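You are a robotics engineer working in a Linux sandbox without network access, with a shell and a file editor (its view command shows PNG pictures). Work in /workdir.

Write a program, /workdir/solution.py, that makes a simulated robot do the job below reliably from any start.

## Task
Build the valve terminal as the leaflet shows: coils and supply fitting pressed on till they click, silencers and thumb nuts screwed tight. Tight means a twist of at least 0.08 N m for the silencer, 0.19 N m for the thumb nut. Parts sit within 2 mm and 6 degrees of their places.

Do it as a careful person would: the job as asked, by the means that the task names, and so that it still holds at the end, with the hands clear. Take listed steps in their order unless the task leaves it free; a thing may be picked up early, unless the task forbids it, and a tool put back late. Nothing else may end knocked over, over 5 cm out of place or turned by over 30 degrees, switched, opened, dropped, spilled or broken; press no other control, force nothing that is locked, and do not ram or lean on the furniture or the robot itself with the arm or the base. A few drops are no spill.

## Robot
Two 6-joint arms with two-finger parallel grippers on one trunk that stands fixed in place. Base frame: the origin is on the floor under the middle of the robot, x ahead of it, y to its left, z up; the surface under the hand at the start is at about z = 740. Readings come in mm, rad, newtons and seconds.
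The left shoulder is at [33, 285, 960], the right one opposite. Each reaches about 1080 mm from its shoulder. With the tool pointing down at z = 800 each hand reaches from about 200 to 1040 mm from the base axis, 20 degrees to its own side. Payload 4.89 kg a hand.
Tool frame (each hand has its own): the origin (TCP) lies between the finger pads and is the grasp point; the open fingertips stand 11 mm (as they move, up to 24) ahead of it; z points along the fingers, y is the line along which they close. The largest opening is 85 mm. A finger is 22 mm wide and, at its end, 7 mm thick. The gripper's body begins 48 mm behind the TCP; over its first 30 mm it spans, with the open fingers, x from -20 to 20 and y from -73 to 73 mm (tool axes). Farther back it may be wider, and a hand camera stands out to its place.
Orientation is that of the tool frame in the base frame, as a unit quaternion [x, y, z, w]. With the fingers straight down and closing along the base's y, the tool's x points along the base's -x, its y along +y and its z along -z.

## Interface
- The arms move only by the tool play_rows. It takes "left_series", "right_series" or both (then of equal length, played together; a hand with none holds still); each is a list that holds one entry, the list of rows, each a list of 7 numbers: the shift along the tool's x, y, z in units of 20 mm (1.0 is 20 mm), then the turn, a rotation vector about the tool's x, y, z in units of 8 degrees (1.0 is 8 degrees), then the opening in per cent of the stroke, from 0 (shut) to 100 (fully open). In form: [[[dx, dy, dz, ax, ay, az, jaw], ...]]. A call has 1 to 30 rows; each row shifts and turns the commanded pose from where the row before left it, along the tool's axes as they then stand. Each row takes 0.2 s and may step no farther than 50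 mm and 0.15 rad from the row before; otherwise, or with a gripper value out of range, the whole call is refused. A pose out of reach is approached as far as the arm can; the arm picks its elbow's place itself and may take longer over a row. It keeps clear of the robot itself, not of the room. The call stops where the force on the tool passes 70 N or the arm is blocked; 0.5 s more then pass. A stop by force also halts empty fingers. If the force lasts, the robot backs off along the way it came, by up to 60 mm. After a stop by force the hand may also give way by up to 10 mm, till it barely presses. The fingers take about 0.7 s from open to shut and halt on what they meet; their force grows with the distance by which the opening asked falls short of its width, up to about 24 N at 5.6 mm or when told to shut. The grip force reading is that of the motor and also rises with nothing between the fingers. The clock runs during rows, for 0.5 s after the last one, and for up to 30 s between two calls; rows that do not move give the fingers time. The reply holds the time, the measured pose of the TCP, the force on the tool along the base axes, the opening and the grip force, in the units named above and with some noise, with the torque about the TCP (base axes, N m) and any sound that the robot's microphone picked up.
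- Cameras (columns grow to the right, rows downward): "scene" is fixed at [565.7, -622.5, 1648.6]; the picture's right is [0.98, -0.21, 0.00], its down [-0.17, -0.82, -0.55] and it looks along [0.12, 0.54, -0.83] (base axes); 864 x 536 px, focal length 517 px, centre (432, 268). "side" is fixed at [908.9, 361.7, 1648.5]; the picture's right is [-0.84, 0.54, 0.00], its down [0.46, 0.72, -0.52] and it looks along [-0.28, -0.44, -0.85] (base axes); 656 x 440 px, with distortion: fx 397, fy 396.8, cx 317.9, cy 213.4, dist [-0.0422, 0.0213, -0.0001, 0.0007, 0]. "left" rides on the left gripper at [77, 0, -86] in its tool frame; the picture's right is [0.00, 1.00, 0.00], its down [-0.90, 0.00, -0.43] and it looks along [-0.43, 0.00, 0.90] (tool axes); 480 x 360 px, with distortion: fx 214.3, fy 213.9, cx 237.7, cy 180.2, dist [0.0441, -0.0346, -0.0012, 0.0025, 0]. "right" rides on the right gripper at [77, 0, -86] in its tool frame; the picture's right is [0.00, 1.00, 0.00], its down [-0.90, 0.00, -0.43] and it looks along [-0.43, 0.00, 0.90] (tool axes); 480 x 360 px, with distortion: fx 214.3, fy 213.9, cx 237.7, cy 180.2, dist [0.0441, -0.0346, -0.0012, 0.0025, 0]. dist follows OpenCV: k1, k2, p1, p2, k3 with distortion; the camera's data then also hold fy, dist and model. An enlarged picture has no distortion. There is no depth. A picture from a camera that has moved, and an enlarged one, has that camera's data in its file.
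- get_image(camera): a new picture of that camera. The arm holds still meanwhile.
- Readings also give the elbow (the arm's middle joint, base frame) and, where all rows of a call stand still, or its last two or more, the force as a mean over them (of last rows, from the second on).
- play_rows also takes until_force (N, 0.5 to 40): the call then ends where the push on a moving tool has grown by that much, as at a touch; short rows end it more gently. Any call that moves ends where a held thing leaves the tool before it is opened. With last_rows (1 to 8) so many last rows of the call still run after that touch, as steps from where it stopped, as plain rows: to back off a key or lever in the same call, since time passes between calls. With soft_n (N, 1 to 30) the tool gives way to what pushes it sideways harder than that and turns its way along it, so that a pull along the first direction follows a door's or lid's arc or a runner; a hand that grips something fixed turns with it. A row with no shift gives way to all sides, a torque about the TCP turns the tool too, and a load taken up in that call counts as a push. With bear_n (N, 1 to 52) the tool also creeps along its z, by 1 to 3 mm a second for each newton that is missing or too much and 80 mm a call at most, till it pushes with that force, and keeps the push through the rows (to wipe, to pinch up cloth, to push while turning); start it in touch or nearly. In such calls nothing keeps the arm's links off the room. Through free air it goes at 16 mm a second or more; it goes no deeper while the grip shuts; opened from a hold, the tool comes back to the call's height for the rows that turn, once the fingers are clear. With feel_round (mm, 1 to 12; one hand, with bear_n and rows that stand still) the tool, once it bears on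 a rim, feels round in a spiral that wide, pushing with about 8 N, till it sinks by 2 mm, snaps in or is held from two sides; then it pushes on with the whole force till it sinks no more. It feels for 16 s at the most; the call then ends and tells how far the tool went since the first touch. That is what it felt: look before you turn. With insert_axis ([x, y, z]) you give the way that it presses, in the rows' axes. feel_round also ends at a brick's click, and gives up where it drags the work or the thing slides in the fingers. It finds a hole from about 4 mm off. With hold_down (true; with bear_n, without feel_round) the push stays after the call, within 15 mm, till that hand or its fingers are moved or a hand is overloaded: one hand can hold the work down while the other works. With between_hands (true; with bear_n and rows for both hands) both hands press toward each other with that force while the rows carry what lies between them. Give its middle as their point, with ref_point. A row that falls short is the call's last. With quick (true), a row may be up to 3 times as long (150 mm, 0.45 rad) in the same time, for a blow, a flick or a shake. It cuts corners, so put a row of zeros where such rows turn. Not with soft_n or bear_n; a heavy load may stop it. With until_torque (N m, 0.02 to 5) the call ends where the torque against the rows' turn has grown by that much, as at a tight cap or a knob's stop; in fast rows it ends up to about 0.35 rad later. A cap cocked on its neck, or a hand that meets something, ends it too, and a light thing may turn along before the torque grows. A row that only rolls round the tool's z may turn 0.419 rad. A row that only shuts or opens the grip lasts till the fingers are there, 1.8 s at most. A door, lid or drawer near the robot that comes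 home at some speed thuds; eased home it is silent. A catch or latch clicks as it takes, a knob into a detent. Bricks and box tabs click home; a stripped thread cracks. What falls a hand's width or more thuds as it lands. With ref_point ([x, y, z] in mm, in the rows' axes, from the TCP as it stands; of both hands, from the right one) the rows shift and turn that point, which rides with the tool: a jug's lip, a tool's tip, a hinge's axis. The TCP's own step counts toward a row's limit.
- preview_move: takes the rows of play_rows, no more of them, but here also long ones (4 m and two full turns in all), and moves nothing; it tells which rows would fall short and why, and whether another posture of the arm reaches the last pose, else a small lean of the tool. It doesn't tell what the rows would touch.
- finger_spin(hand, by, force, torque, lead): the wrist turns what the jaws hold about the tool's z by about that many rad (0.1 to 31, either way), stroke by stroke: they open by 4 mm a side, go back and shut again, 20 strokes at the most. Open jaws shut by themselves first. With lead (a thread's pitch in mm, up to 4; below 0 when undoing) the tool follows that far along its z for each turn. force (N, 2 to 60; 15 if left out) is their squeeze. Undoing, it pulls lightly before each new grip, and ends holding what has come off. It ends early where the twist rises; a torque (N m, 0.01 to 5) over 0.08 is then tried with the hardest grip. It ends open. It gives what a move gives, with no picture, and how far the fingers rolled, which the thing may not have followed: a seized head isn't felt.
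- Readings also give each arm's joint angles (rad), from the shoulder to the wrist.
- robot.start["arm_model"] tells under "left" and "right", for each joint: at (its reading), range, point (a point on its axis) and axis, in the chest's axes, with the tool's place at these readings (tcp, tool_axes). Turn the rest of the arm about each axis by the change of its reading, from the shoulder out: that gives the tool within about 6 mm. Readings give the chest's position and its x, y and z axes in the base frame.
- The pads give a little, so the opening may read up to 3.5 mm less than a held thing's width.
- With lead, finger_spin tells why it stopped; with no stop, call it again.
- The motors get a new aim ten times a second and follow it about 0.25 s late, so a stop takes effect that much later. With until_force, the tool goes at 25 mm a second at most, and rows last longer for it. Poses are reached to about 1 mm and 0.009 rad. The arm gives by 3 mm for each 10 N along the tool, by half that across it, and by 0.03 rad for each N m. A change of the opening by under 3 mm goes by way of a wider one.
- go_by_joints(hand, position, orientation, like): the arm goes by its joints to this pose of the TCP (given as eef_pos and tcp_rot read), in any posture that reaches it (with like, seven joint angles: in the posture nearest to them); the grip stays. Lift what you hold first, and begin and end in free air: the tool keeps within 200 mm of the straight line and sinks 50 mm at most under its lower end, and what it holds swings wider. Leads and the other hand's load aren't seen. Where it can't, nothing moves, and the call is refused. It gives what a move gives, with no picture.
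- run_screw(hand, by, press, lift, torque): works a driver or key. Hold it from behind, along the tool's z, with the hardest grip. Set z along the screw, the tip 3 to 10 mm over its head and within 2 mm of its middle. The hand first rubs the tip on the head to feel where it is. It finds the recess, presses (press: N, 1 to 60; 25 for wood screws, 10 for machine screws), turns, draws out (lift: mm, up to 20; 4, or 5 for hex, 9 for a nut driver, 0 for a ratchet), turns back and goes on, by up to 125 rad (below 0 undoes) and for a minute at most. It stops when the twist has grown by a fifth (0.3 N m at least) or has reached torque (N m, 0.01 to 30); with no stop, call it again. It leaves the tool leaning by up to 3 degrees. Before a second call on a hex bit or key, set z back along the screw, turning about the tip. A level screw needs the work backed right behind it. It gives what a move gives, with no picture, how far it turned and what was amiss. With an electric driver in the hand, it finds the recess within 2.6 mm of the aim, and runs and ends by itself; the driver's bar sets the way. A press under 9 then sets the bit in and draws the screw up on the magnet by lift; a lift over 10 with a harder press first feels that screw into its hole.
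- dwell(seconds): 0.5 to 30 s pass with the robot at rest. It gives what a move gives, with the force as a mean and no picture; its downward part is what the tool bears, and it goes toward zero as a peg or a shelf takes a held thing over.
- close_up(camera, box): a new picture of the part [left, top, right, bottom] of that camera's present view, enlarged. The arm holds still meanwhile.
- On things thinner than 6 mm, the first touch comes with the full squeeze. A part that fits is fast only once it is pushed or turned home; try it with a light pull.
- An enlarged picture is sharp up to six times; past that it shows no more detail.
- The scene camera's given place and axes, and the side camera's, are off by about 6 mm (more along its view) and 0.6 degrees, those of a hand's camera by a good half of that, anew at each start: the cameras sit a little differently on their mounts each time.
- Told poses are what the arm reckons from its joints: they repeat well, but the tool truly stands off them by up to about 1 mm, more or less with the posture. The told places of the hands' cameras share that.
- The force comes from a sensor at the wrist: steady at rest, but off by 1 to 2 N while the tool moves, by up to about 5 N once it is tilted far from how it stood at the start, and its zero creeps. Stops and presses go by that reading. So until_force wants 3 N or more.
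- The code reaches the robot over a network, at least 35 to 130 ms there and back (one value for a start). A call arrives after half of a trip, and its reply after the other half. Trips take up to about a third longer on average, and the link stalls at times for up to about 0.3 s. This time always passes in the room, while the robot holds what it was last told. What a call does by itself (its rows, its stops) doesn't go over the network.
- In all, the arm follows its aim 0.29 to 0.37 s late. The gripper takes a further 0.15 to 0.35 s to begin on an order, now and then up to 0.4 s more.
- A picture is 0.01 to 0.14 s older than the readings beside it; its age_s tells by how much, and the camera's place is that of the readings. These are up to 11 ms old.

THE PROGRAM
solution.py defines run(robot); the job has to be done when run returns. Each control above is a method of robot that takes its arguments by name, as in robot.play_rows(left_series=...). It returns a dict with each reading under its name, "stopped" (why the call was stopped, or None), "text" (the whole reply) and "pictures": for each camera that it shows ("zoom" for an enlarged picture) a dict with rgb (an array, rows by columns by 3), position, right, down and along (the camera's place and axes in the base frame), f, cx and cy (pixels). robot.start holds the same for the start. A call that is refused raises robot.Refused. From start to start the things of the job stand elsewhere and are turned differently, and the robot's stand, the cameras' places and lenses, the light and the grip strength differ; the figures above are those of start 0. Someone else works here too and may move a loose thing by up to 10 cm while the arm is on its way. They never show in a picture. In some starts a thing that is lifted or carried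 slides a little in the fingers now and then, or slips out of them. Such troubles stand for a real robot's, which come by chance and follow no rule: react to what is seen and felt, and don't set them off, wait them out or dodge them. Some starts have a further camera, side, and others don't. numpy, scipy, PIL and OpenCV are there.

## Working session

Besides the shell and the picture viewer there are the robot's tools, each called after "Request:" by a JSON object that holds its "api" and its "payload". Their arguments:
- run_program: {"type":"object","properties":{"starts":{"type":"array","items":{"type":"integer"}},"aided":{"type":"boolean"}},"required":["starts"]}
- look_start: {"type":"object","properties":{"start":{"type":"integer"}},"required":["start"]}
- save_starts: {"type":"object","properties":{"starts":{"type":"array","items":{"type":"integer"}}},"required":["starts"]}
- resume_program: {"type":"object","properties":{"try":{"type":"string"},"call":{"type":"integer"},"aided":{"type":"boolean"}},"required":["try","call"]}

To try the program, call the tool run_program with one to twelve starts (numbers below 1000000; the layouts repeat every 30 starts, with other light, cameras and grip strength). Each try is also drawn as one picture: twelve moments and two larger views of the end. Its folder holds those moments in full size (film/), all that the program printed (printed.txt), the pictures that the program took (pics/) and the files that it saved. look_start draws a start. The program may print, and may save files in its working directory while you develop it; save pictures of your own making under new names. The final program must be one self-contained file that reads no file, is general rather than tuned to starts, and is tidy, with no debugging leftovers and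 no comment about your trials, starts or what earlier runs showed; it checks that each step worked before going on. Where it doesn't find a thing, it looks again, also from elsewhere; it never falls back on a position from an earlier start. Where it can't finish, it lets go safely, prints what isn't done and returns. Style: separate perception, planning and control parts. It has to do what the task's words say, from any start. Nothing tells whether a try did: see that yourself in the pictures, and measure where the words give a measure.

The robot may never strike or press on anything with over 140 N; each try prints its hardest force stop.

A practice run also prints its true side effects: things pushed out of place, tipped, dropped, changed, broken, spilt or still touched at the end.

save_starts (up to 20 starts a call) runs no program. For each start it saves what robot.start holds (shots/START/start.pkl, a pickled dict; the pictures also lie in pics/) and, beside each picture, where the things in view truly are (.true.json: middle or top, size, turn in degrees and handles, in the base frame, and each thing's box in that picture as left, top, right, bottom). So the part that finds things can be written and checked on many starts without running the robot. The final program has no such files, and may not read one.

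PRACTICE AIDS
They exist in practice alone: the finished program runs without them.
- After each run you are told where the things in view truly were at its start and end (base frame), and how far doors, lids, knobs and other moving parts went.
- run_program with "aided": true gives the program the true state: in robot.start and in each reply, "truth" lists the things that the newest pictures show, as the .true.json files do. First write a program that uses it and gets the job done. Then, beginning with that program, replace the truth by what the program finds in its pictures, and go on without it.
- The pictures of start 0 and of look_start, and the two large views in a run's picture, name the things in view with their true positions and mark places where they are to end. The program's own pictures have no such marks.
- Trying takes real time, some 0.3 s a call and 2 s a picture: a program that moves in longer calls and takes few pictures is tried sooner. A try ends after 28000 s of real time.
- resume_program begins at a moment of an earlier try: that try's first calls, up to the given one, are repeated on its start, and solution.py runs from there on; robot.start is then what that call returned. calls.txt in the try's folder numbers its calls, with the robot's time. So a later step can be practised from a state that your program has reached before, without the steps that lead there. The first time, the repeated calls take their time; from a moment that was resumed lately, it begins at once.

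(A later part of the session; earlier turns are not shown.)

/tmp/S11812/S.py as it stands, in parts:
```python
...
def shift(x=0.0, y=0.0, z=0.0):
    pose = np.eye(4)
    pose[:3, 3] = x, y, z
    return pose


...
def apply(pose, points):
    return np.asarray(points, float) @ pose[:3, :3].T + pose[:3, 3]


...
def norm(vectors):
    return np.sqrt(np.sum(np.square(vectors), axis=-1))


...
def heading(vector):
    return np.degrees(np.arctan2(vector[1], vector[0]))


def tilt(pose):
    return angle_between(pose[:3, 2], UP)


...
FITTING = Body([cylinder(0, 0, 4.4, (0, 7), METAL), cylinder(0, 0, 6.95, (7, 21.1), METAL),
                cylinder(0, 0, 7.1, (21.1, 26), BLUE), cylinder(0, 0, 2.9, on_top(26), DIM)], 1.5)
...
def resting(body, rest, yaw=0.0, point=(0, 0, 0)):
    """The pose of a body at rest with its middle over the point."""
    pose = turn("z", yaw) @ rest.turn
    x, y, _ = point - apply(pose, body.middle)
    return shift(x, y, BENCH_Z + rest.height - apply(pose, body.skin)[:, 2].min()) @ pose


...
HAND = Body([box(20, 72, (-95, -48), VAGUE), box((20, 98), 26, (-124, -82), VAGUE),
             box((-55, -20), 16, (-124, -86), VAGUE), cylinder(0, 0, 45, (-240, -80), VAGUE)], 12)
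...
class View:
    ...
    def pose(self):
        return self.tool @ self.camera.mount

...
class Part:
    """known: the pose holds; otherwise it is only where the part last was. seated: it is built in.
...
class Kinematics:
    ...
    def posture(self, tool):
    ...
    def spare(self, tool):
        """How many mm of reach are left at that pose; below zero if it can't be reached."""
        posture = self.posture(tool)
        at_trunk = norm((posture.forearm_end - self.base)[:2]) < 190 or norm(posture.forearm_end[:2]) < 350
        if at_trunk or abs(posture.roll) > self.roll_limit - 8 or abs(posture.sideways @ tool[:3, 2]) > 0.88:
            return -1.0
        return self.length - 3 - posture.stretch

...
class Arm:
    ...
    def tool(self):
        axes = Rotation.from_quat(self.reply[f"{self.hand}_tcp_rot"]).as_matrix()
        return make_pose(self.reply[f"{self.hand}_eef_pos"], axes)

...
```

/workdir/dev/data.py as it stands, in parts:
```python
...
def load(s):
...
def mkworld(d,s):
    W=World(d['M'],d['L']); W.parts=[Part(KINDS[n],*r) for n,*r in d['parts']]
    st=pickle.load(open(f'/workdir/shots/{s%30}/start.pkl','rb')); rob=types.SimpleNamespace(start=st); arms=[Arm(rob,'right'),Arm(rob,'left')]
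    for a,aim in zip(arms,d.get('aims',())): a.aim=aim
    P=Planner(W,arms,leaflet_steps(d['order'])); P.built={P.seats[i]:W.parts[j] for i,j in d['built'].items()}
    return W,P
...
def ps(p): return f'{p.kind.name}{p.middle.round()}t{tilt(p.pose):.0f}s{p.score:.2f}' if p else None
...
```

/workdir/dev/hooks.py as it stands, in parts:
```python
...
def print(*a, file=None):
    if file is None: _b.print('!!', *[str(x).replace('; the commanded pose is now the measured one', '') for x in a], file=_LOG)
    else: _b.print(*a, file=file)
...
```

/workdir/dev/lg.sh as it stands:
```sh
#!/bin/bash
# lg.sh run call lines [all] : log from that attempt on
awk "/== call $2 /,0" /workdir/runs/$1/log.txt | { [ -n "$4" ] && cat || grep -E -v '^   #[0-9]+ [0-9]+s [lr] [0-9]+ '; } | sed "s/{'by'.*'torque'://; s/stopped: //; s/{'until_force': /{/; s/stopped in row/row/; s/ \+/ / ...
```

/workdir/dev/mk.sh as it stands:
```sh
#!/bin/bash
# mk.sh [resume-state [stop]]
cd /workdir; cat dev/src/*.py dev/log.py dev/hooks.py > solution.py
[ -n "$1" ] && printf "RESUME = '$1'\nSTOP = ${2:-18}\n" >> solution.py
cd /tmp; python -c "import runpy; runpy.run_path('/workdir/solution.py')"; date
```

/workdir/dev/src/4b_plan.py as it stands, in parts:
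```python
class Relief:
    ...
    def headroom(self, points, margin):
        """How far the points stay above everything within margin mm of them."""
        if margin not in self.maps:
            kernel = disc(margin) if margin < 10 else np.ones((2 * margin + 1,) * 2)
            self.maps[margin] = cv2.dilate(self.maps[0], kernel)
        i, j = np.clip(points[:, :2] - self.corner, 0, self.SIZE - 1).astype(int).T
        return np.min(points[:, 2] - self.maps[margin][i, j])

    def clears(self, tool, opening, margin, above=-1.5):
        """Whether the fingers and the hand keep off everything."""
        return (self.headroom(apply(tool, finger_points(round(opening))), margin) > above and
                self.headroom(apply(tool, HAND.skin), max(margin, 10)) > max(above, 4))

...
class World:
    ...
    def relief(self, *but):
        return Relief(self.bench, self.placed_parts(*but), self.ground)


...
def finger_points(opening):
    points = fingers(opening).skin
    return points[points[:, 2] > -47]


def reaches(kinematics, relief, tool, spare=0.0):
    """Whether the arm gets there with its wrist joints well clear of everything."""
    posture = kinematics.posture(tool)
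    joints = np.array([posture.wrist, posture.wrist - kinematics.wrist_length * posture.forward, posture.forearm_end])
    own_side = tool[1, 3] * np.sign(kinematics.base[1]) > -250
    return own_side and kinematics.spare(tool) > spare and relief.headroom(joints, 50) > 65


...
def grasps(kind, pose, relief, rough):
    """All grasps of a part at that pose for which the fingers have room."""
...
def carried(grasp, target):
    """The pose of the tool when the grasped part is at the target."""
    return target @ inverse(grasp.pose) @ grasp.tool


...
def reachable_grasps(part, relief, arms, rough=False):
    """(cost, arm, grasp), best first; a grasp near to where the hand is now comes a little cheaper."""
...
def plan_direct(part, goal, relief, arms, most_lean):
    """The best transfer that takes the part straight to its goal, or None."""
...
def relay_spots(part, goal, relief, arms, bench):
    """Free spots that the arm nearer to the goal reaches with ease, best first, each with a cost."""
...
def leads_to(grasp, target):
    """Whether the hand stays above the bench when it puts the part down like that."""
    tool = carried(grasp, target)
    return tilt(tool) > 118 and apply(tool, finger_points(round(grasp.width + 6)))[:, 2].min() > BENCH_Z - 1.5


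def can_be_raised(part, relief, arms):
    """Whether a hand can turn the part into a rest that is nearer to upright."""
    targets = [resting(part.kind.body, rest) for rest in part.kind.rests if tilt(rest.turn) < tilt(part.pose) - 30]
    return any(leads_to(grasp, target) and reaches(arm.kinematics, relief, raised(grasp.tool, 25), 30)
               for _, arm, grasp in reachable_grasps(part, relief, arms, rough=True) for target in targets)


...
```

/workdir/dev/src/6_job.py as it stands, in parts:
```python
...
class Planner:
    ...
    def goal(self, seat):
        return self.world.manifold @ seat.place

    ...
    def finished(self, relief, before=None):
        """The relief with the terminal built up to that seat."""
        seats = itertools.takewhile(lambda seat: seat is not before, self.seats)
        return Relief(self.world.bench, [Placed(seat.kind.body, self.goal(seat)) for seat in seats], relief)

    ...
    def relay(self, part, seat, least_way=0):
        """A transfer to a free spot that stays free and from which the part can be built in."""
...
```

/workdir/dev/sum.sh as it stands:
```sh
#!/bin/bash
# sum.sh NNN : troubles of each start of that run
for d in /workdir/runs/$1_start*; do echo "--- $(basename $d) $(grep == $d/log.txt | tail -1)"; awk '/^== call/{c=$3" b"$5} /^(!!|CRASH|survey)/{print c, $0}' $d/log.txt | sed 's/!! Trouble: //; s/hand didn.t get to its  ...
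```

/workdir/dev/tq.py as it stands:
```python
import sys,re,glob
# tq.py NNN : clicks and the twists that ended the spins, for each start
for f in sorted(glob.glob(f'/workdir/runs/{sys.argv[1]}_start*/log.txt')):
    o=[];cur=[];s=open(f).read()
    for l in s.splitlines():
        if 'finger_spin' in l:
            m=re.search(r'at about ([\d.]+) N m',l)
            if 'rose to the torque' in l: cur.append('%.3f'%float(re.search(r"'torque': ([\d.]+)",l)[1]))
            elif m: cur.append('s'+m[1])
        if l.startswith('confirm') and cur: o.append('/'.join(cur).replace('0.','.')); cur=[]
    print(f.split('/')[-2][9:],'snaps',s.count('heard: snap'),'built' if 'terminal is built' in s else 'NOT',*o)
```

Request:
{"api": "resume_program", "payload": {"try": "024_start111", "call": 135}}

```text
start 111: the program ran to its end; ended at 479 s after 13 calls; force stops 0; side effects: wj seal is still touched; picture: runs/025_start111/film.png
truly, at the start (base frame, mm): seal plate middle [596.0, 370.0, 744.0], turned -98.0 degrees; blue valve middle [752.0, -55.0, 760.0], turned 179.0 degrees; seal plate middle [672.0, 219.0, 742.0], turned -87.0 degrees; red valve middle [694.0, 342.0, 760.0], turned 163.0 degrees; seal plate middle [543.0, 283.0, 753.0], turned -91.0 degrees; gold valve middle [787.0, 85.0, 760.0], turned -33.0 degrees; seal plate middle [599.0, 150.0, 742.0], turned -56.0 degrees; blue valve middle [769.0, 242.0, 760.0], turned -26.0 degrees; clamp bar middle [525.0, -21.0, 754.0], turned -81.0 degrees; solenoid coil middle [751.0, -346.0, 754.0], turned 82.0 degrees; solenoid coil middle [611.0, -237.0, 754.0], turned 113.0 degrees; solenoid coil middle [591.0, -101.0, 754.0], turned -152.0 degrees; solenoid coil middle [917.0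, -270.0, 754.0], turned -72.0 degrees; silencer middle [669.0, -209.0, 761.0], turned 19.0 degrees; thumb nut middle [689.0, -282.0, 747.0], turned 119.0 degrees; silencer middle [749.0, -249.0, 761.0], turned 112.0 degrees
truly, at the end (base frame, mm): seal plate middle [596.0, 370.0, 744.0], turned -98.0 degrees; blue valve middle [752.0, -55.0, 760.0], turned 179.0 degrees; seal plate middle [672.0, 219.0, 742.0], turned -87.0 degrees; red valve middle [694.0, 342.0, 760.0], turned 163.0 degrees; seal plate middle [543.0, 283.0, 753.0], turned -91.0 degrees; gold valve middle [787.0, 85.0, 760.0], turned -33.0 degrees; seal plate middle [608.0, 183.0, 1049.0], turned -3.0 degrees; blue valve middle [769.0, 242.0, 760.0], turned -26.0 degrees; clamp bar middle [525.0, -21.0, 754.0], turned -81.0 degrees; solenoid coil middle [751.0, -346.0, 754.0], turned 82.0 degrees; solenoid coil middle [611.0, -237.0, 754.0], turned 113.0 degrees; solenoid coil middle [591.0, -101.0, 754.0], turned -152.0 degrees; solenoid coil middle [917.0, -270.0, 754.0], turned -72.0 degrees; silencer middle [700.0, 132.0, 785.0], turned -7.0 degrees; thumb nut middle [689.0, -282.0, 747.0], turned 119.0 degrees; silencer middle [700.0, -142.0, 785.0], turned 108.0 degrees
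```

```bash
cd /workdir/dev; ./mk.sh; python -c "
import cv2; im=cv2.imread('/workdir/runs/025_start111/under.png'); h,w=im.shape[:2]; cv2.imwrite('/workdir/v/a.png',im[h//2-140:h//2+140,w//2-240:w//2+240])"
```

```text
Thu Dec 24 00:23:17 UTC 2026
```

View /workdir/v/a.png

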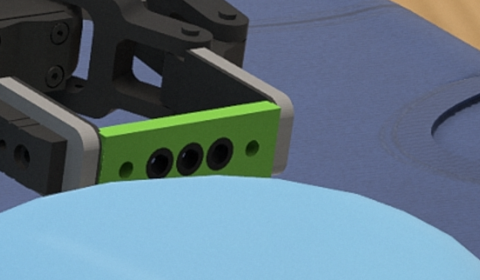

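Request:
{"api": "run_program", "payload": {"starts": [121,122,124,127,131,134,168,153,155,156,158,159]}}

```text
start 121: the program ran to its end; ended at 1437 s after 484 calls; force stops 0; side effects: none; picture: runs/026_start121/film.png
truly, at the start (base frame, mm): seal plate middle [583.0, 334.0, 742.0], turned -78.0 degrees; blue valve middle [640.0, -67.0, 760.0], turned 157.0 degrees; seal plate middle [596.0, 255.0, 753.0], turned -100.0 degrees; red valve middle [859.0, 272.0, 760.0], turned -114.0 degrees; seal plate middle [715.0, 198.0, 742.0], turned -72.0 degrees; gold valve middle [834.0, 12.0, 760.0], turned -10.0 degrees; seal plate middle [550.0, 143.0, 744.0], turned -91.0 degrees; blue valve middle [865.0, 180.0, 760.0], turned -121.0 degrees; clamp bar middle [560.0, -64.0, 750.0], turned -104.0 degrees; solenoid coil middle [840.0, -285.0, 754.0], turned 17.0 degrees; solenoid coil middle [540.0, -385.0, 754.0], turned 102.0 degrees; solenoid coil middle [656.0, -356.0, 754.0], turned 100.0 degrees; solenoid coil middle [838.0, -354.0, 754.0], turned -122.0 degrees; silencer middle [747.0, -316.0, 761.0], turned 171.0 degrees; thumb nut middle [826.0, -209.0, 747.0], turned 33.0 degrees; silencer middle [708.0, -297.0, 761.0], turned 121.0 degrees
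truly, at the end (base frame, mm): seal plate middle [722.0, 2.0, 766.0], turned -90.0 degrees; blue valve middle [736.0, -112.0, 789.0], turned -90.0 degrees; seal plate middle [722.0, -74.0, 766.0], turned -90.0 degrees; red valve middle [737.0, -36.0, 789.0], turned -90.0 degrees; seal plate middle [722.0, -36.0, 766.0], turned -90.0 degrees; gold valve middle [736.0, -74.0, 789.0], turned -90.0 degrees; seal plate middle [722.0, -112.0, 766.0], turned -90.0 degrees; blue valve middle [737.0, 2.0, 789.0], turned -89.0 degrees; clamp bar middle [720.0, -55.0, 802.0], turned -90.0 degrees; solenoid coil middle [769.0, -36.0, 797.0], turned -90.0 degrees; solenoid coil middle [768.0, -112.0, 797.0], turned -90.0 degrees; solenoid coil middle [768.0, -74.0, 797.0], turned -90.0 degrees; solenoid coil middle [769.0, 3.0, 797.0], turned -89.0 degrees; silencer middle [750.0, -192.0, 785.0], turned 172.0 degrees; thumb nut middle [720.0, 45.0, 812.0], turned -27.0 degrees; silencer middle [750.0, 82.0, 785.0], turned 70.0 degrees

start 122: the program ran to its end; ended at 1432 s after 499 calls; force stops 0; side effects: none; picture: runs/026_start122/film.png
truly, at the start (base frame, mm): seal plate middle [679.0, 427.0, 742.0], turned -55.0 degrees; blue valve middle [664.0, 261.0, 760.0], turned -14.0 degrees; seal plate middle [737.0, 320.0, 742.0], turned -61.0 degrees; red valve middle [563.0, 503.0, 760.0], turned -86.0 degrees; seal plate middle [579.0, 333.0, 753.0], turned -89.0 degrees; gold valve middle [774.0, 385.0, 760.0], turned -104.0 degrees; seal plate middle [559.0, 261.0, 742.0], turned -97.0 degrees; blue valve middle [765.0, 507.0, 760.0], turned -55.0 degrees; clamp bar middle [583.0, 95.0, 754.0], turned -90.0 degrees; solenoid coil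 middle [829.0, 121.0, 754.0], turned 14.0 degrees; solenoid coil middle [881.0, -232.0, 754.0], turned -27.0 degrees; solenoid coil middle [767.0, -160.0, 754.0], turned -15.0 degrees; solenoid coil middle [818.0, -57.0, 754.0], turned -31.0 degrees; silencer middle [649.0, 121.0, 761.0], turned 10.0 degrees; thumb nut middle [675.0, -125.0, 747.0], turned 66.0 degrees; silencer middle [544.0, -3.0, 761.0], turned -119.0 degrees
truly, at the end (base frame, mm): seal plate middle [722.0, 152.0, 766.0], turned -90.0 degrees; blue valve middle [737.0, 38.0, 789.0], turned -89.0 degrees; seal plate middle [722.0, 75.0, 766.0], turned -90.0 degrees; red valve middle [737.0, 114.0, 789.0], turned -90.0 degrees; seal plate middle [722.0, 38.0, 766.0], turned -90.0 degrees; gold valve middle [737.0, 76.0, 789.0], turned -90.0 degrees; seal plate middle [722.0, 114.0, 766.0], turned -90.0 degrees; blue valve middle [737.0, 152.0, 789.0], turned -90.0 degrees; clamp bar middle [720.0, 96.0, 802.0], turned -90.0 degrees; solenoid coil middle [769.0, 152.0, 797.0], turned -90.0 degrees; solenoid coil middle [769.0, 76.0, 797.0], turned -90.0 degrees; solenoid coil middle [769.0, 39.0, 797.0], turned -89.0 degrees; solenoid coil middle [769.0, 114.0, 797.0], turned -90.0 degrees; silencer middle [750.0, 232.0, 785.0], turned -28.0 degrees; thumb nut middle [720.0, 195.0, 812.0], turned 44.0 degrees; silencer middle [750.0, -42.0, 785.0], turned -156.0 degrees

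start 124: the program ran to its end; ended at 1456 s after 478 calls; force stops 0; side effects: none; picture: runs/026_start124/film.png
truly, at the start (base frame, mm): seal plate middle [677.0, 357.0, 742.0], turned -113.0 degrees; blue valve middle [706.0, 258.0, 760.0], turned -170.0 degrees; seal plate middle [601.0, 299.0, 753.0], turned -90.0 degrees; red valve middle [811.0, 226.0, 760.0], turned 166.0 degrees; seal plate middle [575.0, 240.0, 752.0], turned -84.0 degrees; gold valve middle [516.0, 325.0, 760.0], turned 171.0 degrees; seal plate middle [643.0, 142.0, 742.0], turned -102.0 degrees; blue valve middle [893.0, 372.0, 760.0], turned 146.0 degrees; clamp bar middle [557.0, 3.0, 743.0], turned -90.0 degrees; solenoid coil middle [691.0, -350.0, 754.0], turned 131.0 degrees; solenoid coil middle [784.0, -238.0, 754.0], turned -53.0 degrees; solenoid coil middle [670.0, -201.0, 754.0], turned -116.0 degrees; solenoid coil middle [865.0, -176.0, 754.0], turned -36.0 degrees; silencer middle [851.0, -294.0, 761.0], turned 73.0 degrees; thumb nut middle [519.0, -148.0, 747.0], turned 29.0 degrees; silencer middle [951.0, -215.0, 761.0], turned -115.0 degrees
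truly, at the end (base frame, mm): seal plate middle [722.0, 52.0, 766.0], turned -90.0 degrees; blue valve middle [736.0, 51.0, 789.0], turned -90.0 degrees; seal plate middle [722.0, 14.0, 766.0], turned -89.0 degrees; red valve middle [736.0, 14.0, 789.0], turned -89.0 degrees; seal plate middle [722.0, -62.0, 766.0], turned -90.0 degrees; gold valve middle [736.0, -24.0, 789.0], turned -90.0 degrees; seal plate middle [722.0, -24.0, 766.0], turned -90.0 degrees; blue valve middle [737.0, -62.0, 789.0], turned -90.0 degrees; clamp bar middle [720.0, -4.0, 802.0], turned -90.0 degrees; solenoid coil middle [769.0, -62.0, 797.0], turned -89.0 degrees; solenoid coil middle [768.0, 15.0, 797.0], turned -89.0 degrees; solenoid coil middle [768.0, 51.0, 797.0], turned -90.0 degrees; solenoid coil middle [768.0, -24.0, 797.0], turned -89.0 degrees; silencer middle [750.0, 132.0, 785.0], turned 42.0 degrees; thumb nut middle [720.0, -105.0, 812.0], turned 6.0 degrees; silencer middle [750.0, -142.0, 785.0], turned -141.0 degrees

start 127: the program ran to its end; ended at 1558 s after 517 calls; force stops 0; side effects: none; picture: runs/026_start127/film.png
truly, at the start (base frame, mm): seal plate middle [476.0, 258.0, 752.0], turned -84.0 degrees; blue valve middle [747.0, 192.0, 760.0], turned 78.0 degrees; seal plate middle [616.0, 100.0, 742.0], turned -95.0 degrees; red valve middle [604.0, 211.0, 760.0], turned -125.0 degrees; seal plate middle [489.0, 53.0, 742.0], turned -92.0 degrees; gold valve middle [419.0, -83.0, 760.0], turned 169.0 degrees; seal plate middle [521.0, 98.0, 752.0], turned -88.0 degrees; blue valve middle [659.0, 306.0, 760.0], turned 67.0 degrees; clamp bar middle [542.0, -135.0, 743.0], turned -86.0 degrees; solenoid coil middle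 [760.0, -408.0, 754.0], turned 95.0 degrees; solenoid coil middle [608.0, -416.0, 754.0], turned 64.0 degrees; solenoid coil middle [661.0, -408.0, 754.0], turned 20.0 degrees; solenoid coil middle [636.0, -480.0, 754.0], turned -100.0 degrees; silencer middle [516.0, -272.0, 761.0], turned 180.0 degrees; thumb nut middle [691.0, -148.0, 747.0], turned -118.0 degrees; silencer middle [426.0, -295.0, 761.0], turned 86.0 degrees
truly, at the end (base frame, mm): seal plate middle [622.0, -162.0, 766.0], turned -90.0 degrees; blue valve middle [637.0, -48.0, 789.0], turned -90.0 degrees; seal plate middle [622.0, -48.0, 766.0], turned -90.0 degrees; red valve middle [637.0, -86.0, 789.0], turned -89.0 degrees; seal plate middle [622.0, -86.0, 766.0], turned -90.0 degrees; gold valve middle [637.0, -124.0, 789.0], turned -90.0 degrees; seal plate middle [622.0, -124.0, 766.0], turned -90.0 degrees; blue valve middle [636.0, -162.0, 789.0], turned -90.0 degrees; clamp bar middle [620.0, -105.0, 802.0], turned -90.0 degrees; solenoid coil middle [669.0, -85.0, 797.0], turned -89.0 degrees; solenoid coil middle [669.0, -124.0, 797.0], turned -90.0 degrees; solenoid coil middle [669.0, -48.0, 797.0], turned -90.0 degrees; solenoid coil middle [668.0, -162.0, 797.0], turned -90.0 degrees; silencer middle [650.0, 32.0, 785.0], turned 140.0 degrees; thumb nut middle [620.0, -5.0, 812.0], turned 161.0 degrees; silencer middle [650.0, -242.0, 785.0], turned 59.0 degrees

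start 131: the program ran to its end; ended at 1390 s after 485 calls; force stops 0; side effects: none; picture: runs/026_start131/film.png
truly, at the start (base frame, mm): seal plate middle [637.0, 384.0, 742.0], turned -71.0 degrees; blue valve middle [792.0, 334.0, 760.0], turned -177.0 degrees; seal plate middle [526.0, 423.0, 752.0], turned -89.0 degrees; red valve middle [692.0, 491.0, 760.0], turned 156.0 degrees; seal plate middle [579.0, 247.0, 742.0], turned -62.0 degrees; gold valve middle [582.0, 140.0, 760.0], turned 166.0 degrees; seal plate middle [527.0, 303.0, 752.0], turned -88.0 degrees; blue valve middle [871.0, 409.0, 760.0], turned -8.0 degrees; clamp bar middle [533.0, 95.0, 754.0], turned -90.0 degrees; solenoid coil middle [588.0, 4.0, 754.0], turned 177.0 degrees; solenoid coil middle [676.0, -237.0, 754.0], turned -109.0 degrees; solenoid coil middle [657.0, -130.0, 754.0], turned -124.0 degrees; solenoid coil middle [781.0, -32.0, 754.0], turned -138.0 degrees; silencer middle [588.0, -107.0, 761.0], turned -170.0 degrees; thumb nut middle [578.0, 56.0, 747.0], turned -165.0 degrees; silencer middle [567.0, -267.0, 761.0], turned 17.0 degrees
truly, at the end (base frame, mm): seal plate middle [672.0, 113.0, 766.0], turned -90.0 degrees; blue valve middle [687.0, 152.0, 789.0], turned -89.0 degrees; seal plate middle [672.0, 38.0, 766.0], turned -90.0 degrees; red valve middle [687.0, 114.0, 789.0], turned -89.0 degrees; seal plate middle [672.0, 152.0, 766.0], turned -90.0 degrees; gold valve middle [686.0, 76.0, 789.0], turned -90.0 degrees; seal plate middle [672.0, 76.0, 766.0], turned -90.0 degrees; blue valve middle [687.0, 38.0, 789.0], turned -91.0 degrees; clamp bar middle [669.0, 95.0, 802.0], turned -90.0 degrees; solenoid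 coil middle [719.0, 37.0, 797.0], turned -90.0 degrees; solenoid coil middle [718.0, 75.0, 797.0], turned -90.0 degrees; solenoid coil middle [719.0, 153.0, 797.0], turned -89.0 degrees; solenoid coil middle [719.0, 115.0, 797.0], turned -88.0 degrees; silencer middle [700.0, 232.0, 785.0], turned -168.0 degrees; thumb nut middle [670.0, -5.0, 812.0], turned 166.0 degrees; silencer middle [700.0, -42.0, 785.0], turned 29.0 degrees

start 134: the program ran to its end; ended at 1695 s after 552 calls; force stops 0; side effects: none; picture: runs/026_start134/film.png
truly, at the start (base frame, mm): seal plate middle [678.0, 373.0, 748.0], turned -89.0 degrees; blue valve middle [860.0, 240.0, 760.0], turned 127.0 degrees; seal plate middle [693.0, 315.0, 753.0], turned -94.0 degrees; red valve middle [860.0, 380.0, 760.0], turned -142.0 degrees; seal plate middle [697.0, 242.0, 753.0], turned -92.0 degrees; gold valve middle [957.0, 207.0, 760.0], turned -12.0 degrees; seal plate middle [704.0, 136.0, 742.0], turned -122.0 degrees; blue valve middle [774.0, 333.0, 760.0], turned -178.0 degrees; clamp bar middle [737.0, -104.0, 743.0], turned -94.0 degrees; solenoid coil middle [855.0, -349.0, 754.0], turned -95.0 degrees; solenoid coil middle [1051.0, -181.0, 754.0], turned -97.0 degrees; solenoid coil middle [837.0, -304.0, 754.0], turned -79.0 degrees; solenoid coil middle [669.0, -140.0, 754.0], turned 43.0 degrees; silencer middle [771.0, -281.0, 761.0], turned 166.0 degrees; thumb nut middle [857.0, -254.0, 747.0], turned 83.0 degrees; silencer middle [966.0, 17.0, 761.0], turned 21.0 degrees
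truly, at the end (base frame, mm): seal plate middle [822.0, -62.0, 766.0], turned -90.0 degrees; blue valve middle [836.0, -63.0, 789.0], turned -90.0 degrees; seal plate middle [822.0, -24.0, 766.0], turned -90.0 degrees; red valve middle [836.0, 14.0, 789.0], turned -89.0 degrees; seal plate middle [822.0, 14.0, 766.0], turned -90.0 degrees; gold valve middle [836.0, -24.0, 789.0], turned -91.0 degrees; seal plate middle [822.0, 52.0, 766.0], turned -90.0 degrees; blue valve middle [836.0, 51.0, 789.0], turned -90.0 degrees; clamp bar middle [819.0, -5.0, 802.0], turned -90.0 degrees; solenoid coil middle [868.0, 15.0, 797.0], turned -89.0 degrees; solenoid coil middle [868.0, -63.0, 797.0], turned -90.0 degrees; solenoid coil middle [868.0, -25.0, 797.0], turned -90.0 degrees; solenoid coil middle [868.0, 51.0, 797.0], turned -90.0 degrees; silencer middle [850.0, 132.0, 785.0], turned -172.0 degrees; thumb nut middle [820.0, -105.0, 812.0], turned 67.0 degrees; silencer middle [850.0, -142.0, 785.0], turned 18.0 degrees

start 168: the program ran to its end; ended at 623 s after 276 calls; force stops 0; side effects: none; picture: runs/026_start168/film.png
truly, at the start (base frame, mm): seal plate middle [535.0, 378.0, 742.0], turned -86.0 degrees; blue valve middle [478.0, 83.0, 760.0], turned -156.0 degrees; seal plate middle [554.0, 310.0, 753.0], turned -85.0 degrees; red valve middle [654.0, 207.0, 760.0], turned 116.0 degrees; seal plate middle [526.0, 261.0, 752.0], turned -85.0 degrees; gold valve middle [817.0, 323.0, 760.0], turned 95.0 degrees; seal plate middle [570.0, 113.0, 742.0], turned -114.0 degrees; blue valve middle [656.0, 324.0, 760.0], turned -91.0 degrees; clamp bar middle [572.0, -81.0, 748.0], turned -73.0 degrees; solenoid coil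 middle [611.0, -258.0, 754.0], turned 158.0 degrees; solenoid coil middle [796.0, -309.0, 754.0], turned -84.0 degrees; solenoid coil middle [493.0, -99.0, 754.0], turned 175.0 degrees; solenoid coil middle [680.0, -270.0, 754.0], turned 31.0 degrees; silencer middle [646.0, -175.0, 748.0], turned -91.0 degrees; thumb nut middle [677.0, -328.0, 747.0], turned 35.0 degrees; silencer middle [746.0, -115.0, 761.0], turned -76.0 degrees
truly, at the end (base frame, mm): seal plate middle [535.0, 378.0, 742.0], turned -86.0 degrees; blue valve middle [478.0, 83.0, 760.0], turned -156.0 degrees; seal plate middle [554.0, 310.0, 753.0], turned -85.0 degrees; red valve middle [654.0, 207.0, 760.0], turned 116.0 degrees; seal plate middle [526.0, 261.0, 752.0], turned -85.0 degrees; gold valve middle [817.0, 323.0, 760.0], turned 95.0 degrees; seal plate middle [570.0, 113.0, 742.0], turned -114.0 degrees; blue valve middle [656.0, 324.0, 760.0], turned -91.0 degrees; clamp bar middle [572.0, -81.0, 748.0], turned -73.0 degrees; solenoid coil middle [611.0, -258.0, 754.0], turned 158.0 degrees; solenoid coil middle [796.0, -309.0, 754.0], turned -84.0 degrees; solenoid coil middle [493.0, -99.0, 754.0], turned 175.0 degrees; solenoid coil middle [680.0, -270.0, 754.0], turned 31.0 degrees; silencer middle [646.0, -175.0, 748.0], turned -91.0 degrees; silencer middle [746.0, -115.0, 761.0], turned -76.0 degrees; thumb nut middle [764.0, 37.0, 747.0], turned -176.0 degrees

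start 153: the program ran to its end; ended at 1697 s after 522 calls; force stops 0; side effects: none; picture: runs/026_start153/film.png
truly, at the start (base frame, mm): seal plate middle [731.0, 200.0, 742.0], turned -68.0 degrees; blue valve middle [782.0, 106.0, 760.0], turned 89.0 degrees; seal plate middle [598.0, 224.0, 742.0], turned -93.0 degrees; red valve middle [880.0, 301.0, 760.0], turned -124.0 degrees; seal plate middle [601.0, 158.0, 744.0], turned -96.0 degrees; gold valve middle [884.0, -26.0, 760.0], turned -45.0 degrees; seal plate middle [761.0, 148.0, 742.0], turned -89.0 degrees; blue valve middle [875.0, 202.0, 760.0], turned -137.0 degrees; clamp bar middle [636.0, -102.0, 754.0], turned -88.0 degrees; solenoid coil middle [899.0, -266.0, 754.0], turned 8.0 degrees; solenoid coil middle [891.0, -134.0, 754.0], turned -50.0 degrees; solenoid coil middle [844.0, -370.0, 754.0], turned 77.0 degrees; solenoid coil middle [837.0, -425.0, 754.0], turned 99.0 degrees; silencer middle [871.0, -194.0, 761.0], turned -116.0 degrees; thumb nut middle [739.0, -379.0, 747.0], turned 3.0 degrees; silencer middle [850.0, -283.0, 761.0], turned 148.0 degrees
truly, at the end (base frame, mm): seal plate middle [772.0, -48.0, 766.0], turned -90.0 degrees; blue valve middle [787.0, -162.0, 789.0], turned -90.0 degrees; seal plate middle [772.0, -124.0, 766.0], turned -90.0 degrees; red valve middle [787.0, -86.0, 789.0], turned -89.0 degrees; seal plate middle [772.0, -162.0, 766.0], turned -90.0 degrees; gold valve middle [786.0, -124.0, 789.0], turned -90.0 degrees; seal plate middle [772.0, -86.0, 766.0], turned -90.0 degrees; blue valve middle [786.0, -48.0, 789.0], turned -89.0 degrees; clamp bar middle [770.0, -105.0, 802.0], turned -90.0 degrees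; solenoid coil middle [818.0, -47.0, 797.0], turned -90.0 degrees; solenoid coil middle [819.0, -162.0, 797.0], turned -90.0 degrees; solenoid coil middle [819.0, -85.0, 797.0], turned -89.0 degrees; solenoid coil middle [818.0, -124.0, 797.0], turned -90.0 degrees; silencer middle [800.0, -242.0, 785.0], turned -162.0 degrees; thumb nut middle [770.0, -205.0, 812.0], turned -115.0 degrees; silencer middle [800.0, 32.0, 785.0], turned 169.0 degrees

start 155: the program ran to its end; ended at 1407 s after 453 calls; force stops 0; side effects: none; picture: runs/026_start155/film.png
truly, at the start (base frame, mm): seal plate middle [729.0, 339.0, 742.0], turned -90.0 degrees; blue valve middle [664.0, 423.0, 760.0], turned 31.0 degrees; seal plate middle [580.0, 330.0, 753.0], turned -89.0 degrees; red valve middle [809.0, 262.0, 760.0], turned 83.0 degrees; seal plate middle [676.0, 222.0, 742.0], turned -68.0 degrees; gold valve middle [816.0, 168.0, 760.0], turned -4.0 degrees; seal plate middle [596.0, 207.0, 753.0], turned -101.0 degrees; blue valve middle [649.0, 117.0, 760.0], turned -28.0 degrees; clamp bar middle [574.0, 11.0, 754.0], turned -90.0 degrees; solenoid coil middle [661.0, -262.0, 754.0], turned -109.0 degrees; solenoid coil middle [764.0, -294.0, 754.0], turned -79.0 degrees; solenoid coil middle [845.0, 57.0, 754.0], turned -92.0 degrees; solenoid coil middle [852.0, -132.0, 754.0], turned -24.0 degrees; silencer middle [655.0, -179.0, 761.0], turned 3.0 degrees; thumb nut middle [818.0, -51.0, 747.0], turned -103.0 degrees; silencer middle [860.0, -265.0, 761.0], turned 152.0 degrees
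truly, at the end (base frame, mm): seal plate middle [722.0, -24.0, 766.0], turned -90.0 degrees; blue valve middle [736.0, -62.0, 789.0], turned -90.0 degrees; seal plate middle [722.0, -62.0, 766.0], turned -90.0 degrees; red valve middle [737.0, 14.0, 789.0], turned -89.0 degrees; seal plate middle [722.0, 14.0, 766.0], turned -90.0 degrees; gold valve middle [736.0, -24.0, 789.0], turned -90.0 degrees; seal plate middle [722.0, 52.0, 766.0], turned -90.0 degrees; blue valve middle [736.0, 52.0, 789.0], turned -90.0 degrees; clamp bar middle [720.0, -6.0, 802.0], turned -90.0 degrees; solenoid coil middle [769.0, 15.0, 797.0], turned -89.0 degrees; solenoid coil middle [768.0, 52.0, 797.0], turned -90.0 degrees; solenoid coil middle [768.0, -62.0, 797.0], turned -89.0 degrees; solenoid coil middle [768.0, -24.0, 797.0], turned -90.0 degrees; silencer middle [750.0, 132.0, 785.0], turned 26.0 degrees; thumb nut middle [720.0, 95.0, 812.0], turned -105.0 degrees; silencer middle [750.0, -142.0, 785.0], turned 173.0 degrees

start 156: the program ran to its end; ended at 1505 s after 500 calls; force stops 0; side effects: none; picture: runs/026_start156/film.png
truly, at the start (base frame, mm): seal plate middle [544.0, 297.0, 753.0], turned -89.0 degrees; blue valve middle [487.0, 33.0, 760.0], turned -9.0 degrees; seal plate middle [653.0, 157.0, 742.0], turned -87.0 degrees; red valve middle [573.0, 48.0, 760.0], turned 5.0 degrees; seal plate middle [617.0, 196.0, 742.0], turned -94.0 degrees; gold valve middle [779.0, -122.0, 760.0], turned -25.0 degrees; seal plate middle [556.0, 134.0, 753.0], turned -75.0 degrees; blue valve middle [665.0, 257.0, 760.0], turned 111.0 degrees; clamp bar middle [533.0, -55.0, 754.0], turned -90.0 degrees; solenoid coil middle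 [716.0, -249.0, 754.0], turned 104.0 degrees; solenoid coil middle [600.0, -197.0, 754.0], turned -170.0 degrees; solenoid coil middle [773.0, -17.0, 754.0], turned 25.0 degrees; solenoid coil middle [615.0, -404.0, 754.0], turned -63.0 degrees; silencer middle [508.0, -354.0, 761.0], turned -29.0 degrees; thumb nut middle [480.0, -133.0, 747.0], turned 2.0 degrees; silencer middle [693.0, -376.0, 761.0], turned -88.0 degrees
truly, at the end (base frame, mm): seal plate middle [672.0, -112.0, 766.0], turned -90.0 degrees; blue valve middle [686.0, 2.0, 789.0], turned -89.0 degrees; seal plate middle [672.0, -36.0, 766.0], turned -90.0 degrees; red valve middle [687.0, -36.0, 789.0], turned -89.0 degrees; seal plate middle [672.0, 2.0, 766.0], turned -90.0 degrees; gold valve middle [687.0, -74.0, 789.0], turned -89.0 degrees; seal plate middle [672.0, -74.0, 766.0], turned -90.0 degrees; blue valve middle [686.0, -112.0, 789.0], turned -90.0 degrees; clamp bar middle [669.0, -55.0, 802.0], turned -90.0 degrees; solenoid coil middle [719.0, -73.0, 797.0], turned -89.0 degrees; solenoid coil middle [719.0, -35.0, 797.0], turned -89.0 degrees; solenoid coil middle [718.0, 3.0, 797.0], turned -89.0 degrees; solenoid coil middle [718.0, -112.0, 797.0], turned -90.0 degrees; silencer middle [700.0, 82.0, 785.0], turned 6.0 degrees; thumb nut middle [670.0, 45.0, 812.0], turned -68.0 degrees; silencer middle [700.0, -192.0, 785.0], turned -140.0 degrees

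start 158: the program ran to its end; ended at 1578 s after 513 calls; force stops 0; side effects: none; picture: runs/026_start158/film.png
truly, at the start (base frame, mm): seal plate middle [607.0, 477.0, 742.0], turned -75.0 degrees; blue valve middle [718.0, 308.0, 760.0], turned 117.0 degrees; seal plate middle [601.0, 387.0, 742.0], turned -92.0 degrees; red valve middle [489.0, 513.0, 760.0], turned -41.0 degrees; seal plate middle [544.0, 350.0, 753.0], turned -93.0 degrees; gold valve middle [717.0, 445.0, 760.0], turned 19.0 degrees; seal plate middle [558.0, 231.0, 742.0], turned -121.0 degrees; blue valve middle [790.0, 424.0, 760.0], turned 17.0 degrees; clamp bar middle [562.0, 76.0, 751.0], turned -97.0 degrees; solenoid coil middle [801.0, 106.0, 754.0], turned 159.0 degrees; solenoid coil middle [769.0, 25.0, 754.0], turned -177.0 degrees; solenoid coil middle [778.0, -30.0, 754.0], turned 136.0 degrees; solenoid coil middle [596.0, -168.0, 754.0], turned 16.0 degrees; silencer middle [884.0, -132.0, 761.0], turned 146.0 degrees; thumb nut middle [471.0, -92.0, 747.0], turned 35.0 degrees; silencer middle [756.0, -101.0, 761.0], turned -9.0 degrees
truly, at the end (base frame, mm): seal plate middle [672.0, 38.0, 766.0], turned 90.0 degrees; blue valve middle [686.0, 38.0, 789.0], turned -90.0 degrees; seal plate middle [672.0, 76.0, 766.0], turned -90.0 degrees; red valve middle [686.0, 114.0, 789.0], turned -89.0 degrees; seal plate middle [672.0, 114.0, 766.0], turned -90.0 degrees; gold valve middle [687.0, 76.0, 789.0], turned -90.0 degrees; seal plate middle [672.0, 152.0, 766.0], turned -90.0 degrees; blue valve middle [686.0, 152.0, 789.0], turned -90.0 degrees; clamp bar middle [670.0, 95.0, 802.0], turned -90.0 degrees; solenoid coil middle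 [718.0, 152.0, 797.0], turned -90.0 degrees; solenoid coil middle [718.0, 38.0, 797.0], turned -90.0 degrees; solenoid coil middle [719.0, 76.0, 797.0], turned -91.0 degrees; solenoid coil middle [718.0, 114.0, 797.0], turned -89.0 degrees; silencer middle [700.0, -42.0, 785.0], turned 144.0 degrees; thumb nut middle [670.0, -5.0, 812.0], turned 9.0 degrees; silencer middle [700.0, 232.0, 785.0], turned -8.0 degrees

start 159: the program ran to its end; ended at 1365 s after 449 calls; force stops 0; side effects: none; picture: runs/026_start159/film.png
truly, at the start (base frame, mm): seal plate middle [719.0, 330.0, 742.0], turned -107.0 degrees; blue valve middle [534.0, 48.0, 760.0], turned 166.0 degrees; seal plate middle [577.0, 289.0, 752.0], turned -90.0 degrees; red valve middle [809.0, 124.0, 760.0], turned 18.0 degrees; seal plate middle [593.0, 244.0, 753.0], turned -91.0 degrees; gold valve middle [727.0, 235.0, 760.0], turned 151.0 degrees; seal plate middle [577.0, 183.0, 752.0], turned -85.0 degrees; blue valve middle [797.0, 274.0, 760.0], turned 4.0 degrees; clamp bar middle [588.0, 11.0, 754.0], turned -90.0 degrees; solenoid coil middle [799.0, -214.0, 754.0], turned 177.0 degrees; solenoid coil middle [739.0, -242.0, 754.0], turned -175.0 degrees; solenoid coil middle [533.0, -251.0, 754.0], turned -156.0 degrees; solenoid coil middle [811.0, -299.0, 754.0], turned -79.0 degrees; silencer middle [687.0, -204.0, 761.0], turned 23.0 degrees; thumb nut middle [632.0, -8.0, 747.0], turned 165.0 degrees; silencer middle [825.0, -122.0, 761.0], turned -66.0 degrees
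truly, at the end (base frame, mm): seal plate middle [722.0, 14.0, 766.0], turned -90.0 degrees; blue valve middle [736.0, 52.0, 789.0], turned -89.0 degrees; seal plate middle [722.0, -62.0, 766.0], turned -90.0 degrees; red valve middle [737.0, 14.0, 789.0], turned -89.0 degrees; seal plate middle [722.0, 52.0, 766.0], turned -90.0 degrees; gold valve middle [736.0, -24.0, 789.0], turned -89.0 degrees; seal plate middle [722.0, -24.0, 766.0], turned -90.0 degrees; blue valve middle [736.0, -62.0, 789.0], turned -90.0 degrees; clamp bar middle [720.0, -4.0, 802.0], turned -90.0 degrees; solenoid coil middle [768.0, -62.0, 797.0], turned -90.0 degrees; solenoid coil middle [768.0, -23.0, 797.0], turned -89.0 degrees; solenoid coil middle [769.0, 15.0, 797.0], turned -89.0 degrees; solenoid coil middle [768.0, 52.0, 797.0], turned -90.0 degrees; silencer middle [750.0, 132.0, 785.0], turned 48.0 degrees; thumb nut middle [720.0, 95.0, 812.0], turned 130.0 degrees; silencer middle [750.0, -142.0, 785.0], turned -64.0 degrees
```

```bash
cd /workdir/dev; ./sum.sh 026 20 | grep -v "terminal is built"; python tq.py 026
```

```text
--- 026_start121 == call 483 built 18 sim 1432s real 1143s cpu 117s
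152 b4 the left : the held thing left the tool)
--- 026_start122 == call 498 built 18 sim 1426s real 1096s cpu 99s
57 b0 the supply fitting isn't in its place
--- 026_start124 == call 477 built 18 sim 1451s real 1154s cpu 123s
--- 026_start127 == call 516 built 18 sim 1554s real 1244s cpu 140s
273 b8 the left : the held thing left the tool)
--- 026_start131 == call 484 built 18 sim 1385s real 1085s cpu 106s
--- 026_start134 == call 551 built 18 sim 1690s real 1357s cpu 182s
167 b3 the right : the held thing left the tool)
180 b3 the fingers missed the seal plate
--- 026_start153 == call 521 built 18 sim 1692s real 1336s cpu 125s
56 b0 the fingers missed the supply fitting
--- 026_start155 == call 452 built 18 sim 1402s real 1101s cpu 98s
--- 026_start156 == call 499 built 18 sim 1500s real 1234s cpu 161s
298 b11 the right : the held thing left the tool)
--- 026_start158 == call 512 built 18 sim 1573s real 1269s cpu 131s
196 b6 the seal plate has slid too far in the fingers
196 b6 the left : the held thing left the tool)
215 b6 the seal plate has slid too far in the fingers
240 b6 the left : the held thing left the tool)
271 b7 the left : the held thing left the tool)
--- 026_start159 == call 448 built 18 sim 1360s real 1135s cpu 112s
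--- 026_start168 == call 274 built 0 sim 616s real 663s cpu 131s
57 b0 the supply fitting isn't where it was
124 b0 there is no way to grasp the supply fitting
131 b0 no hand can get at the supply fitting
259 b0 !! Giving up: too many tries with the supply fitting have failed
274 b0 !! Not done: supply fitting, silencer, silencer, seal plate, seal plate, seal plate, seal plate, blue valve, red valve, gold valve, blue valve,
121 snaps 5 built .135/.135 .135/.135 .245/.220 .245/.220
122 snaps 5 built .135/.135 .135/.135 .245/.220 .245/.220
124 snaps 5 built .135/.135 .135/.135 .245/.220 .245/.220
127 snaps 5 built .135/.135 .135/.135 .245/.220 .245/.220
131 snaps 5 built .135/.135 .135/.135 .245/.220 .245/.220
134 snaps 5 built .135/.135 .135/.135 .245/.220 .245/.220
153 snaps 5 built .135/.135 .135/.135 .245/.220 .245/.220
155 snaps 5 built .135/.135 .135/.135 .245/.220 .245/.220
156 snaps 5 built .135/.135 .135/.135 .245/.220 .245/.220
158 snaps 5 built .135/.135 .135/.135 .245/.220 .245/.220
159 snaps 5 built .135/.135 .135/.135 .245/.220 .245/.220
168 snaps 0 NOT
```

```bash
cd /workdir/dev; grep -E "^(survey|review d[12] )" ../runs/026_start168/log.txt | cut -c1-200; W=150 ./lg.sh 026_start168 57 100 | grep -v "^==\|^base\|^hold" | sed 's/moved \[.*//; s/supply //g' | head -56; grep -h "look d[12] supply" ../runs/023_start108/log.txt
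```

```text
survey 18
review d2 [ 766. -170.] 2 1s supply fitting[ 703. -189.  747.]t90s0.70
look d1 fitting[ 766. -170. 753.]t0s0.81 
!! Trouble: the fitting isn't where it was
review d2 [ 766. -170.] 2 1s fitting[ 703. -189. 747.]t90s0.70
look d3 fitting[ 702. -189. 747.]t90s0.82 
look d4 fitting[ 703. -189. 747.]t90s0.61 
pick fitting right relay to [768. 119. 747.] tilt 90 w 26 36.0 lean 10 cost 12 
look d6 fitting[775. 108. 747.]t90s0.72 
pick fitting right relay to [764. 101. 747.] tilt 90 w 14 28.0 lean 0 cost 3 
look d8 fitting[773. 112. 747.]t90s0.70 
pick fitting right relay to [764. 101. 747.] tilt 90 w 14 28.0 lean 0 cost 3 
look d10 fitting[775. 108. 747.]t90s0.68 
pick fitting right relay to [764. 101. 747.] tilt 90 w 14 28.0 lean 0 cost 3 
look d12 fitting[780. 112. 736.]t90s0.64 
!! Trouble: there is no way to grasp the fitting
review d13 [780. 111.] 2 1s
!! Trouble: no hand can get at the fitting
review d14 [780. 112.] 2 1s
stray fitting[777. 111. 743.]t75s0.63 4s
look d15 fitting[775. 109. 747.]t90s0.63 
look d16 fitting[776. 109. 747.]t90s0.74 
pick fitting left relay to [764. 101. 747.] tilt 90 w 14 28.0 lean 0 cost 1 
look d18 fitting[774. 108. 747.]t90s0.73 
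pick fitting left relay to [764. 101. 747.] tilt 90 w 14 28.0 lean 0 cost 1 
look d20 fitting[775. 107. 747.]t90s0.72 
pick fitting left relay to [764. 101. 747.] tilt 90 w 14 28.0 lean 0 cost 1 
look d22 fitting[775. 109. 747.]t90s0.74 
pick fitting left relay to [764. 101. 747.] tilt 90 w 14 28.0 lean 0 cost 1 
look d24 fitting[775. 107. 747.]t90s0.74 
pick fitting left relay to [764. 101. 747.] tilt 90 w 14 28.0 lean 0 cost 1 
look d26 fitting[774. 109. 747.]t90s0.73 
pick fitting left relay to [764. 101. 747.] tilt 90 w 14 28.0 lean 0 cost 1 
look d28 fitting[775. 108. 747.]t90s0.74 
pick fitting left relay to [764. 101. 747.] tilt 90 w 14 28.0 lean 0 cost 1 
look d30 fitting[774. 109. 747.]t90s0.74 
pick fitting left relay to [764. 101. 747.] tilt 90 w 14 28.0 lean 0 cost 1 
look d32 fitting[774. 108. 746.]t90s0.73 
pick fitting left relay to [764. 101. 747.] tilt 90 w 14 28.0 lean 0 cost 1 
!! Giving up: too many tries with the fitting have failed
!! Not done: fitting, silencer, silencer, seal plate, seal plate, seal plate, seal plate, blue valve, red valve, gold valve, blue valve, coil, 

look d1 supply fitting[ 766. -169.  753.]t0s0.80 moved [ 0.6 -0.7 -0.1 -0.  -0.   7.3] True
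```

```bash
cd /workdir/dev; export OMP_NUM_THREADS=1 OPENBLAS_NUM_THREADS=1; grep "== call" ../runs/026_start168/log.txt | awk '{printf $3" "}'; cat > t.py <<'EOF'
from data import *
f=sorted(glob.glob('/workdir/runs/026_start168/state*.pkl'),key=lambda s:int(s.split('state')[1][:-4]))[3]
st=pickle.load(open(f,'rb')); W,P=mkworld(st,168); part=W.parts[0]; seat=P.seats[0]; print(ps(part),heading(part.pose[:3,2]))
R=W.relief(part); o=reachable_grasps(part,R,P.arms,True); print(len(o),Counter((a.hand,g.width,round(180-tilt(g.tool))) for c,a,g in o))
up=resting(FITTING,part.kind.rests[0]); print('leads',[(a.hand,round(180-tilt(g.tool))) for c,a,g in o if leads_to(g,up)])
print([ps(p) for p in W.parts if norm(p.middle-P.goal(seat)[:3,3])<130], P.goal(seat)[:3,3])
spots=relay_spots(part,P.goal(seat),P.finished(R),P.arms,W.bench); print(len(spots))
print([bool(plan_direct(Part(part.kind,shift(*s[:2])@up),P.goal(seat),R,P.arms,21)) for s,_ in spots[:5]])
for c,a,g in o:
    if g.width==14 and a.hand=='left' and tilt(carried(g,up))>118: print(round(c),round(180-tilt(g.tool)),round(tilt(carried(g,up))),apply(carried(g,up),finger_points(20))[:,2].min().round(1),end='; ')
EOF
timeout 500 python -u t.py
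```

```text
57 65 81 96 110 124 131 131 152 166 183 197 214 230 245 259 274 supply fitting[775. 108. 747.]t90s0.72 29.85406968067075
251 Counter({('right', 26, 10): 24, ('left', 26, 10): 24, ('right', 26, 20): 24, ('left', 26, 20): 24, ('left', 14, 10): 22, ('right', 26, 30): 18, ('left', 26, 30): 18, ('left', 14, 20): 16, ('left', 14, 0): 12, ('left', 26, 0): 12, ('right', 26, 0): 12, ('left', 14, 30): 12, ('right', 14, 0): 6, ('right', 14, 10): 6, ('left', 26, 40): 6, ('right', 26, 40): 5, ('left', 14, 40): 4, ('right', 14, 20): 4, ('left', 26, 50): 2})
leads [('left', 30), ('left', 30), ('left', 30), ('left', 30)]
['supply fitting[775. 108. 747.]t90s0.72', 'seal plate[570. 113. 742.]t1s0.95', 'red valve[653. 205. 760.]t0s0.73'] [655.88 131.11 762.76]
52
[True, True, True, True, True]
18 30 120 743.0; 35 30 120 737.0; 36 30 120 749.0; 37 30 120 743.0; 54 30 120 737.0; 55 30 120 749.0; 
```

```bash
cd /workdir/dev; export OMP_NUM_THREADS=1 OPENBLAS_NUM_THREADS=1; cat >> t.py <<'EOF'
print()
for c,a,g in o:
    if leads_to(g,up):
        C=Counter()
        for s,_ in spots:
            for yaw in range(0,360,30):
                t=shift(*s[:2])@resting(FITTING,part.kind.rests[0],yaw); tool=carried(g,t); p=a.kinematics.posture(tool)
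                j=np.array([p.wrist, p.wrist - a.kinematics.wrist_length * p.forward, p.forearm_end])
                C['spare' if a.kinematics.spare(tool)<=20 else 'reach' if not reaches(a.kinematics,R,tool,20) else 'fing' if R.headroom(apply(tool,finger_points(20)),5)<=-1.5 else 'hand' if not R.clears(tool,20,5) else 'ok']+=1
        print(round(c),'camera z',tool[2,0].round(2),apply(tool,HAND.skin)[:,2].min().round(),dict(C))
print(Counter((round(180-tilt(g.tool)),round(float(g.tool[2,0]),1),leads_to(g,up)) for g in grasps(part.kind,part.pose,R,True) if g.width==14 and tilt(g.tool)<155), W.leaflet[:3,3], heading(W.leaflet[:3,0]))
t=P.relay(part,seat); print(heading(t.target[:3,2]),t.target[:3,3], can_be_raised(Part(part.kind,t.target),R,P.arms))
EOF
timeout 500 python -u t.py | tail -6
```

```text
18 camera z -0.87 720.0 {'reach': 154, 'fing': 136, 'spare': 212, 'hand': 122}
36 camera z -0.87 726.0 {'reach': 129, 'fing': 113, 'spare': 212, 'hand': 170}
37 camera z -0.87 720.0 {'reach': 149, 'fing': 143, 'spare': 214, 'hand': 118}
55 camera z -0.87 726.0 {'reach': 125, 'fing': 122, 'spare': 214, 'hand': 163}
Counter({(30, 0.5, np.False_): 8, (30, 0.5, np.True_): 4, (40, 0.6, np.False_): 4}) [845.21  49.37 740.93] -4.444076201741086
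29.999999999999996 [763.59 101.48 746.94] True
```

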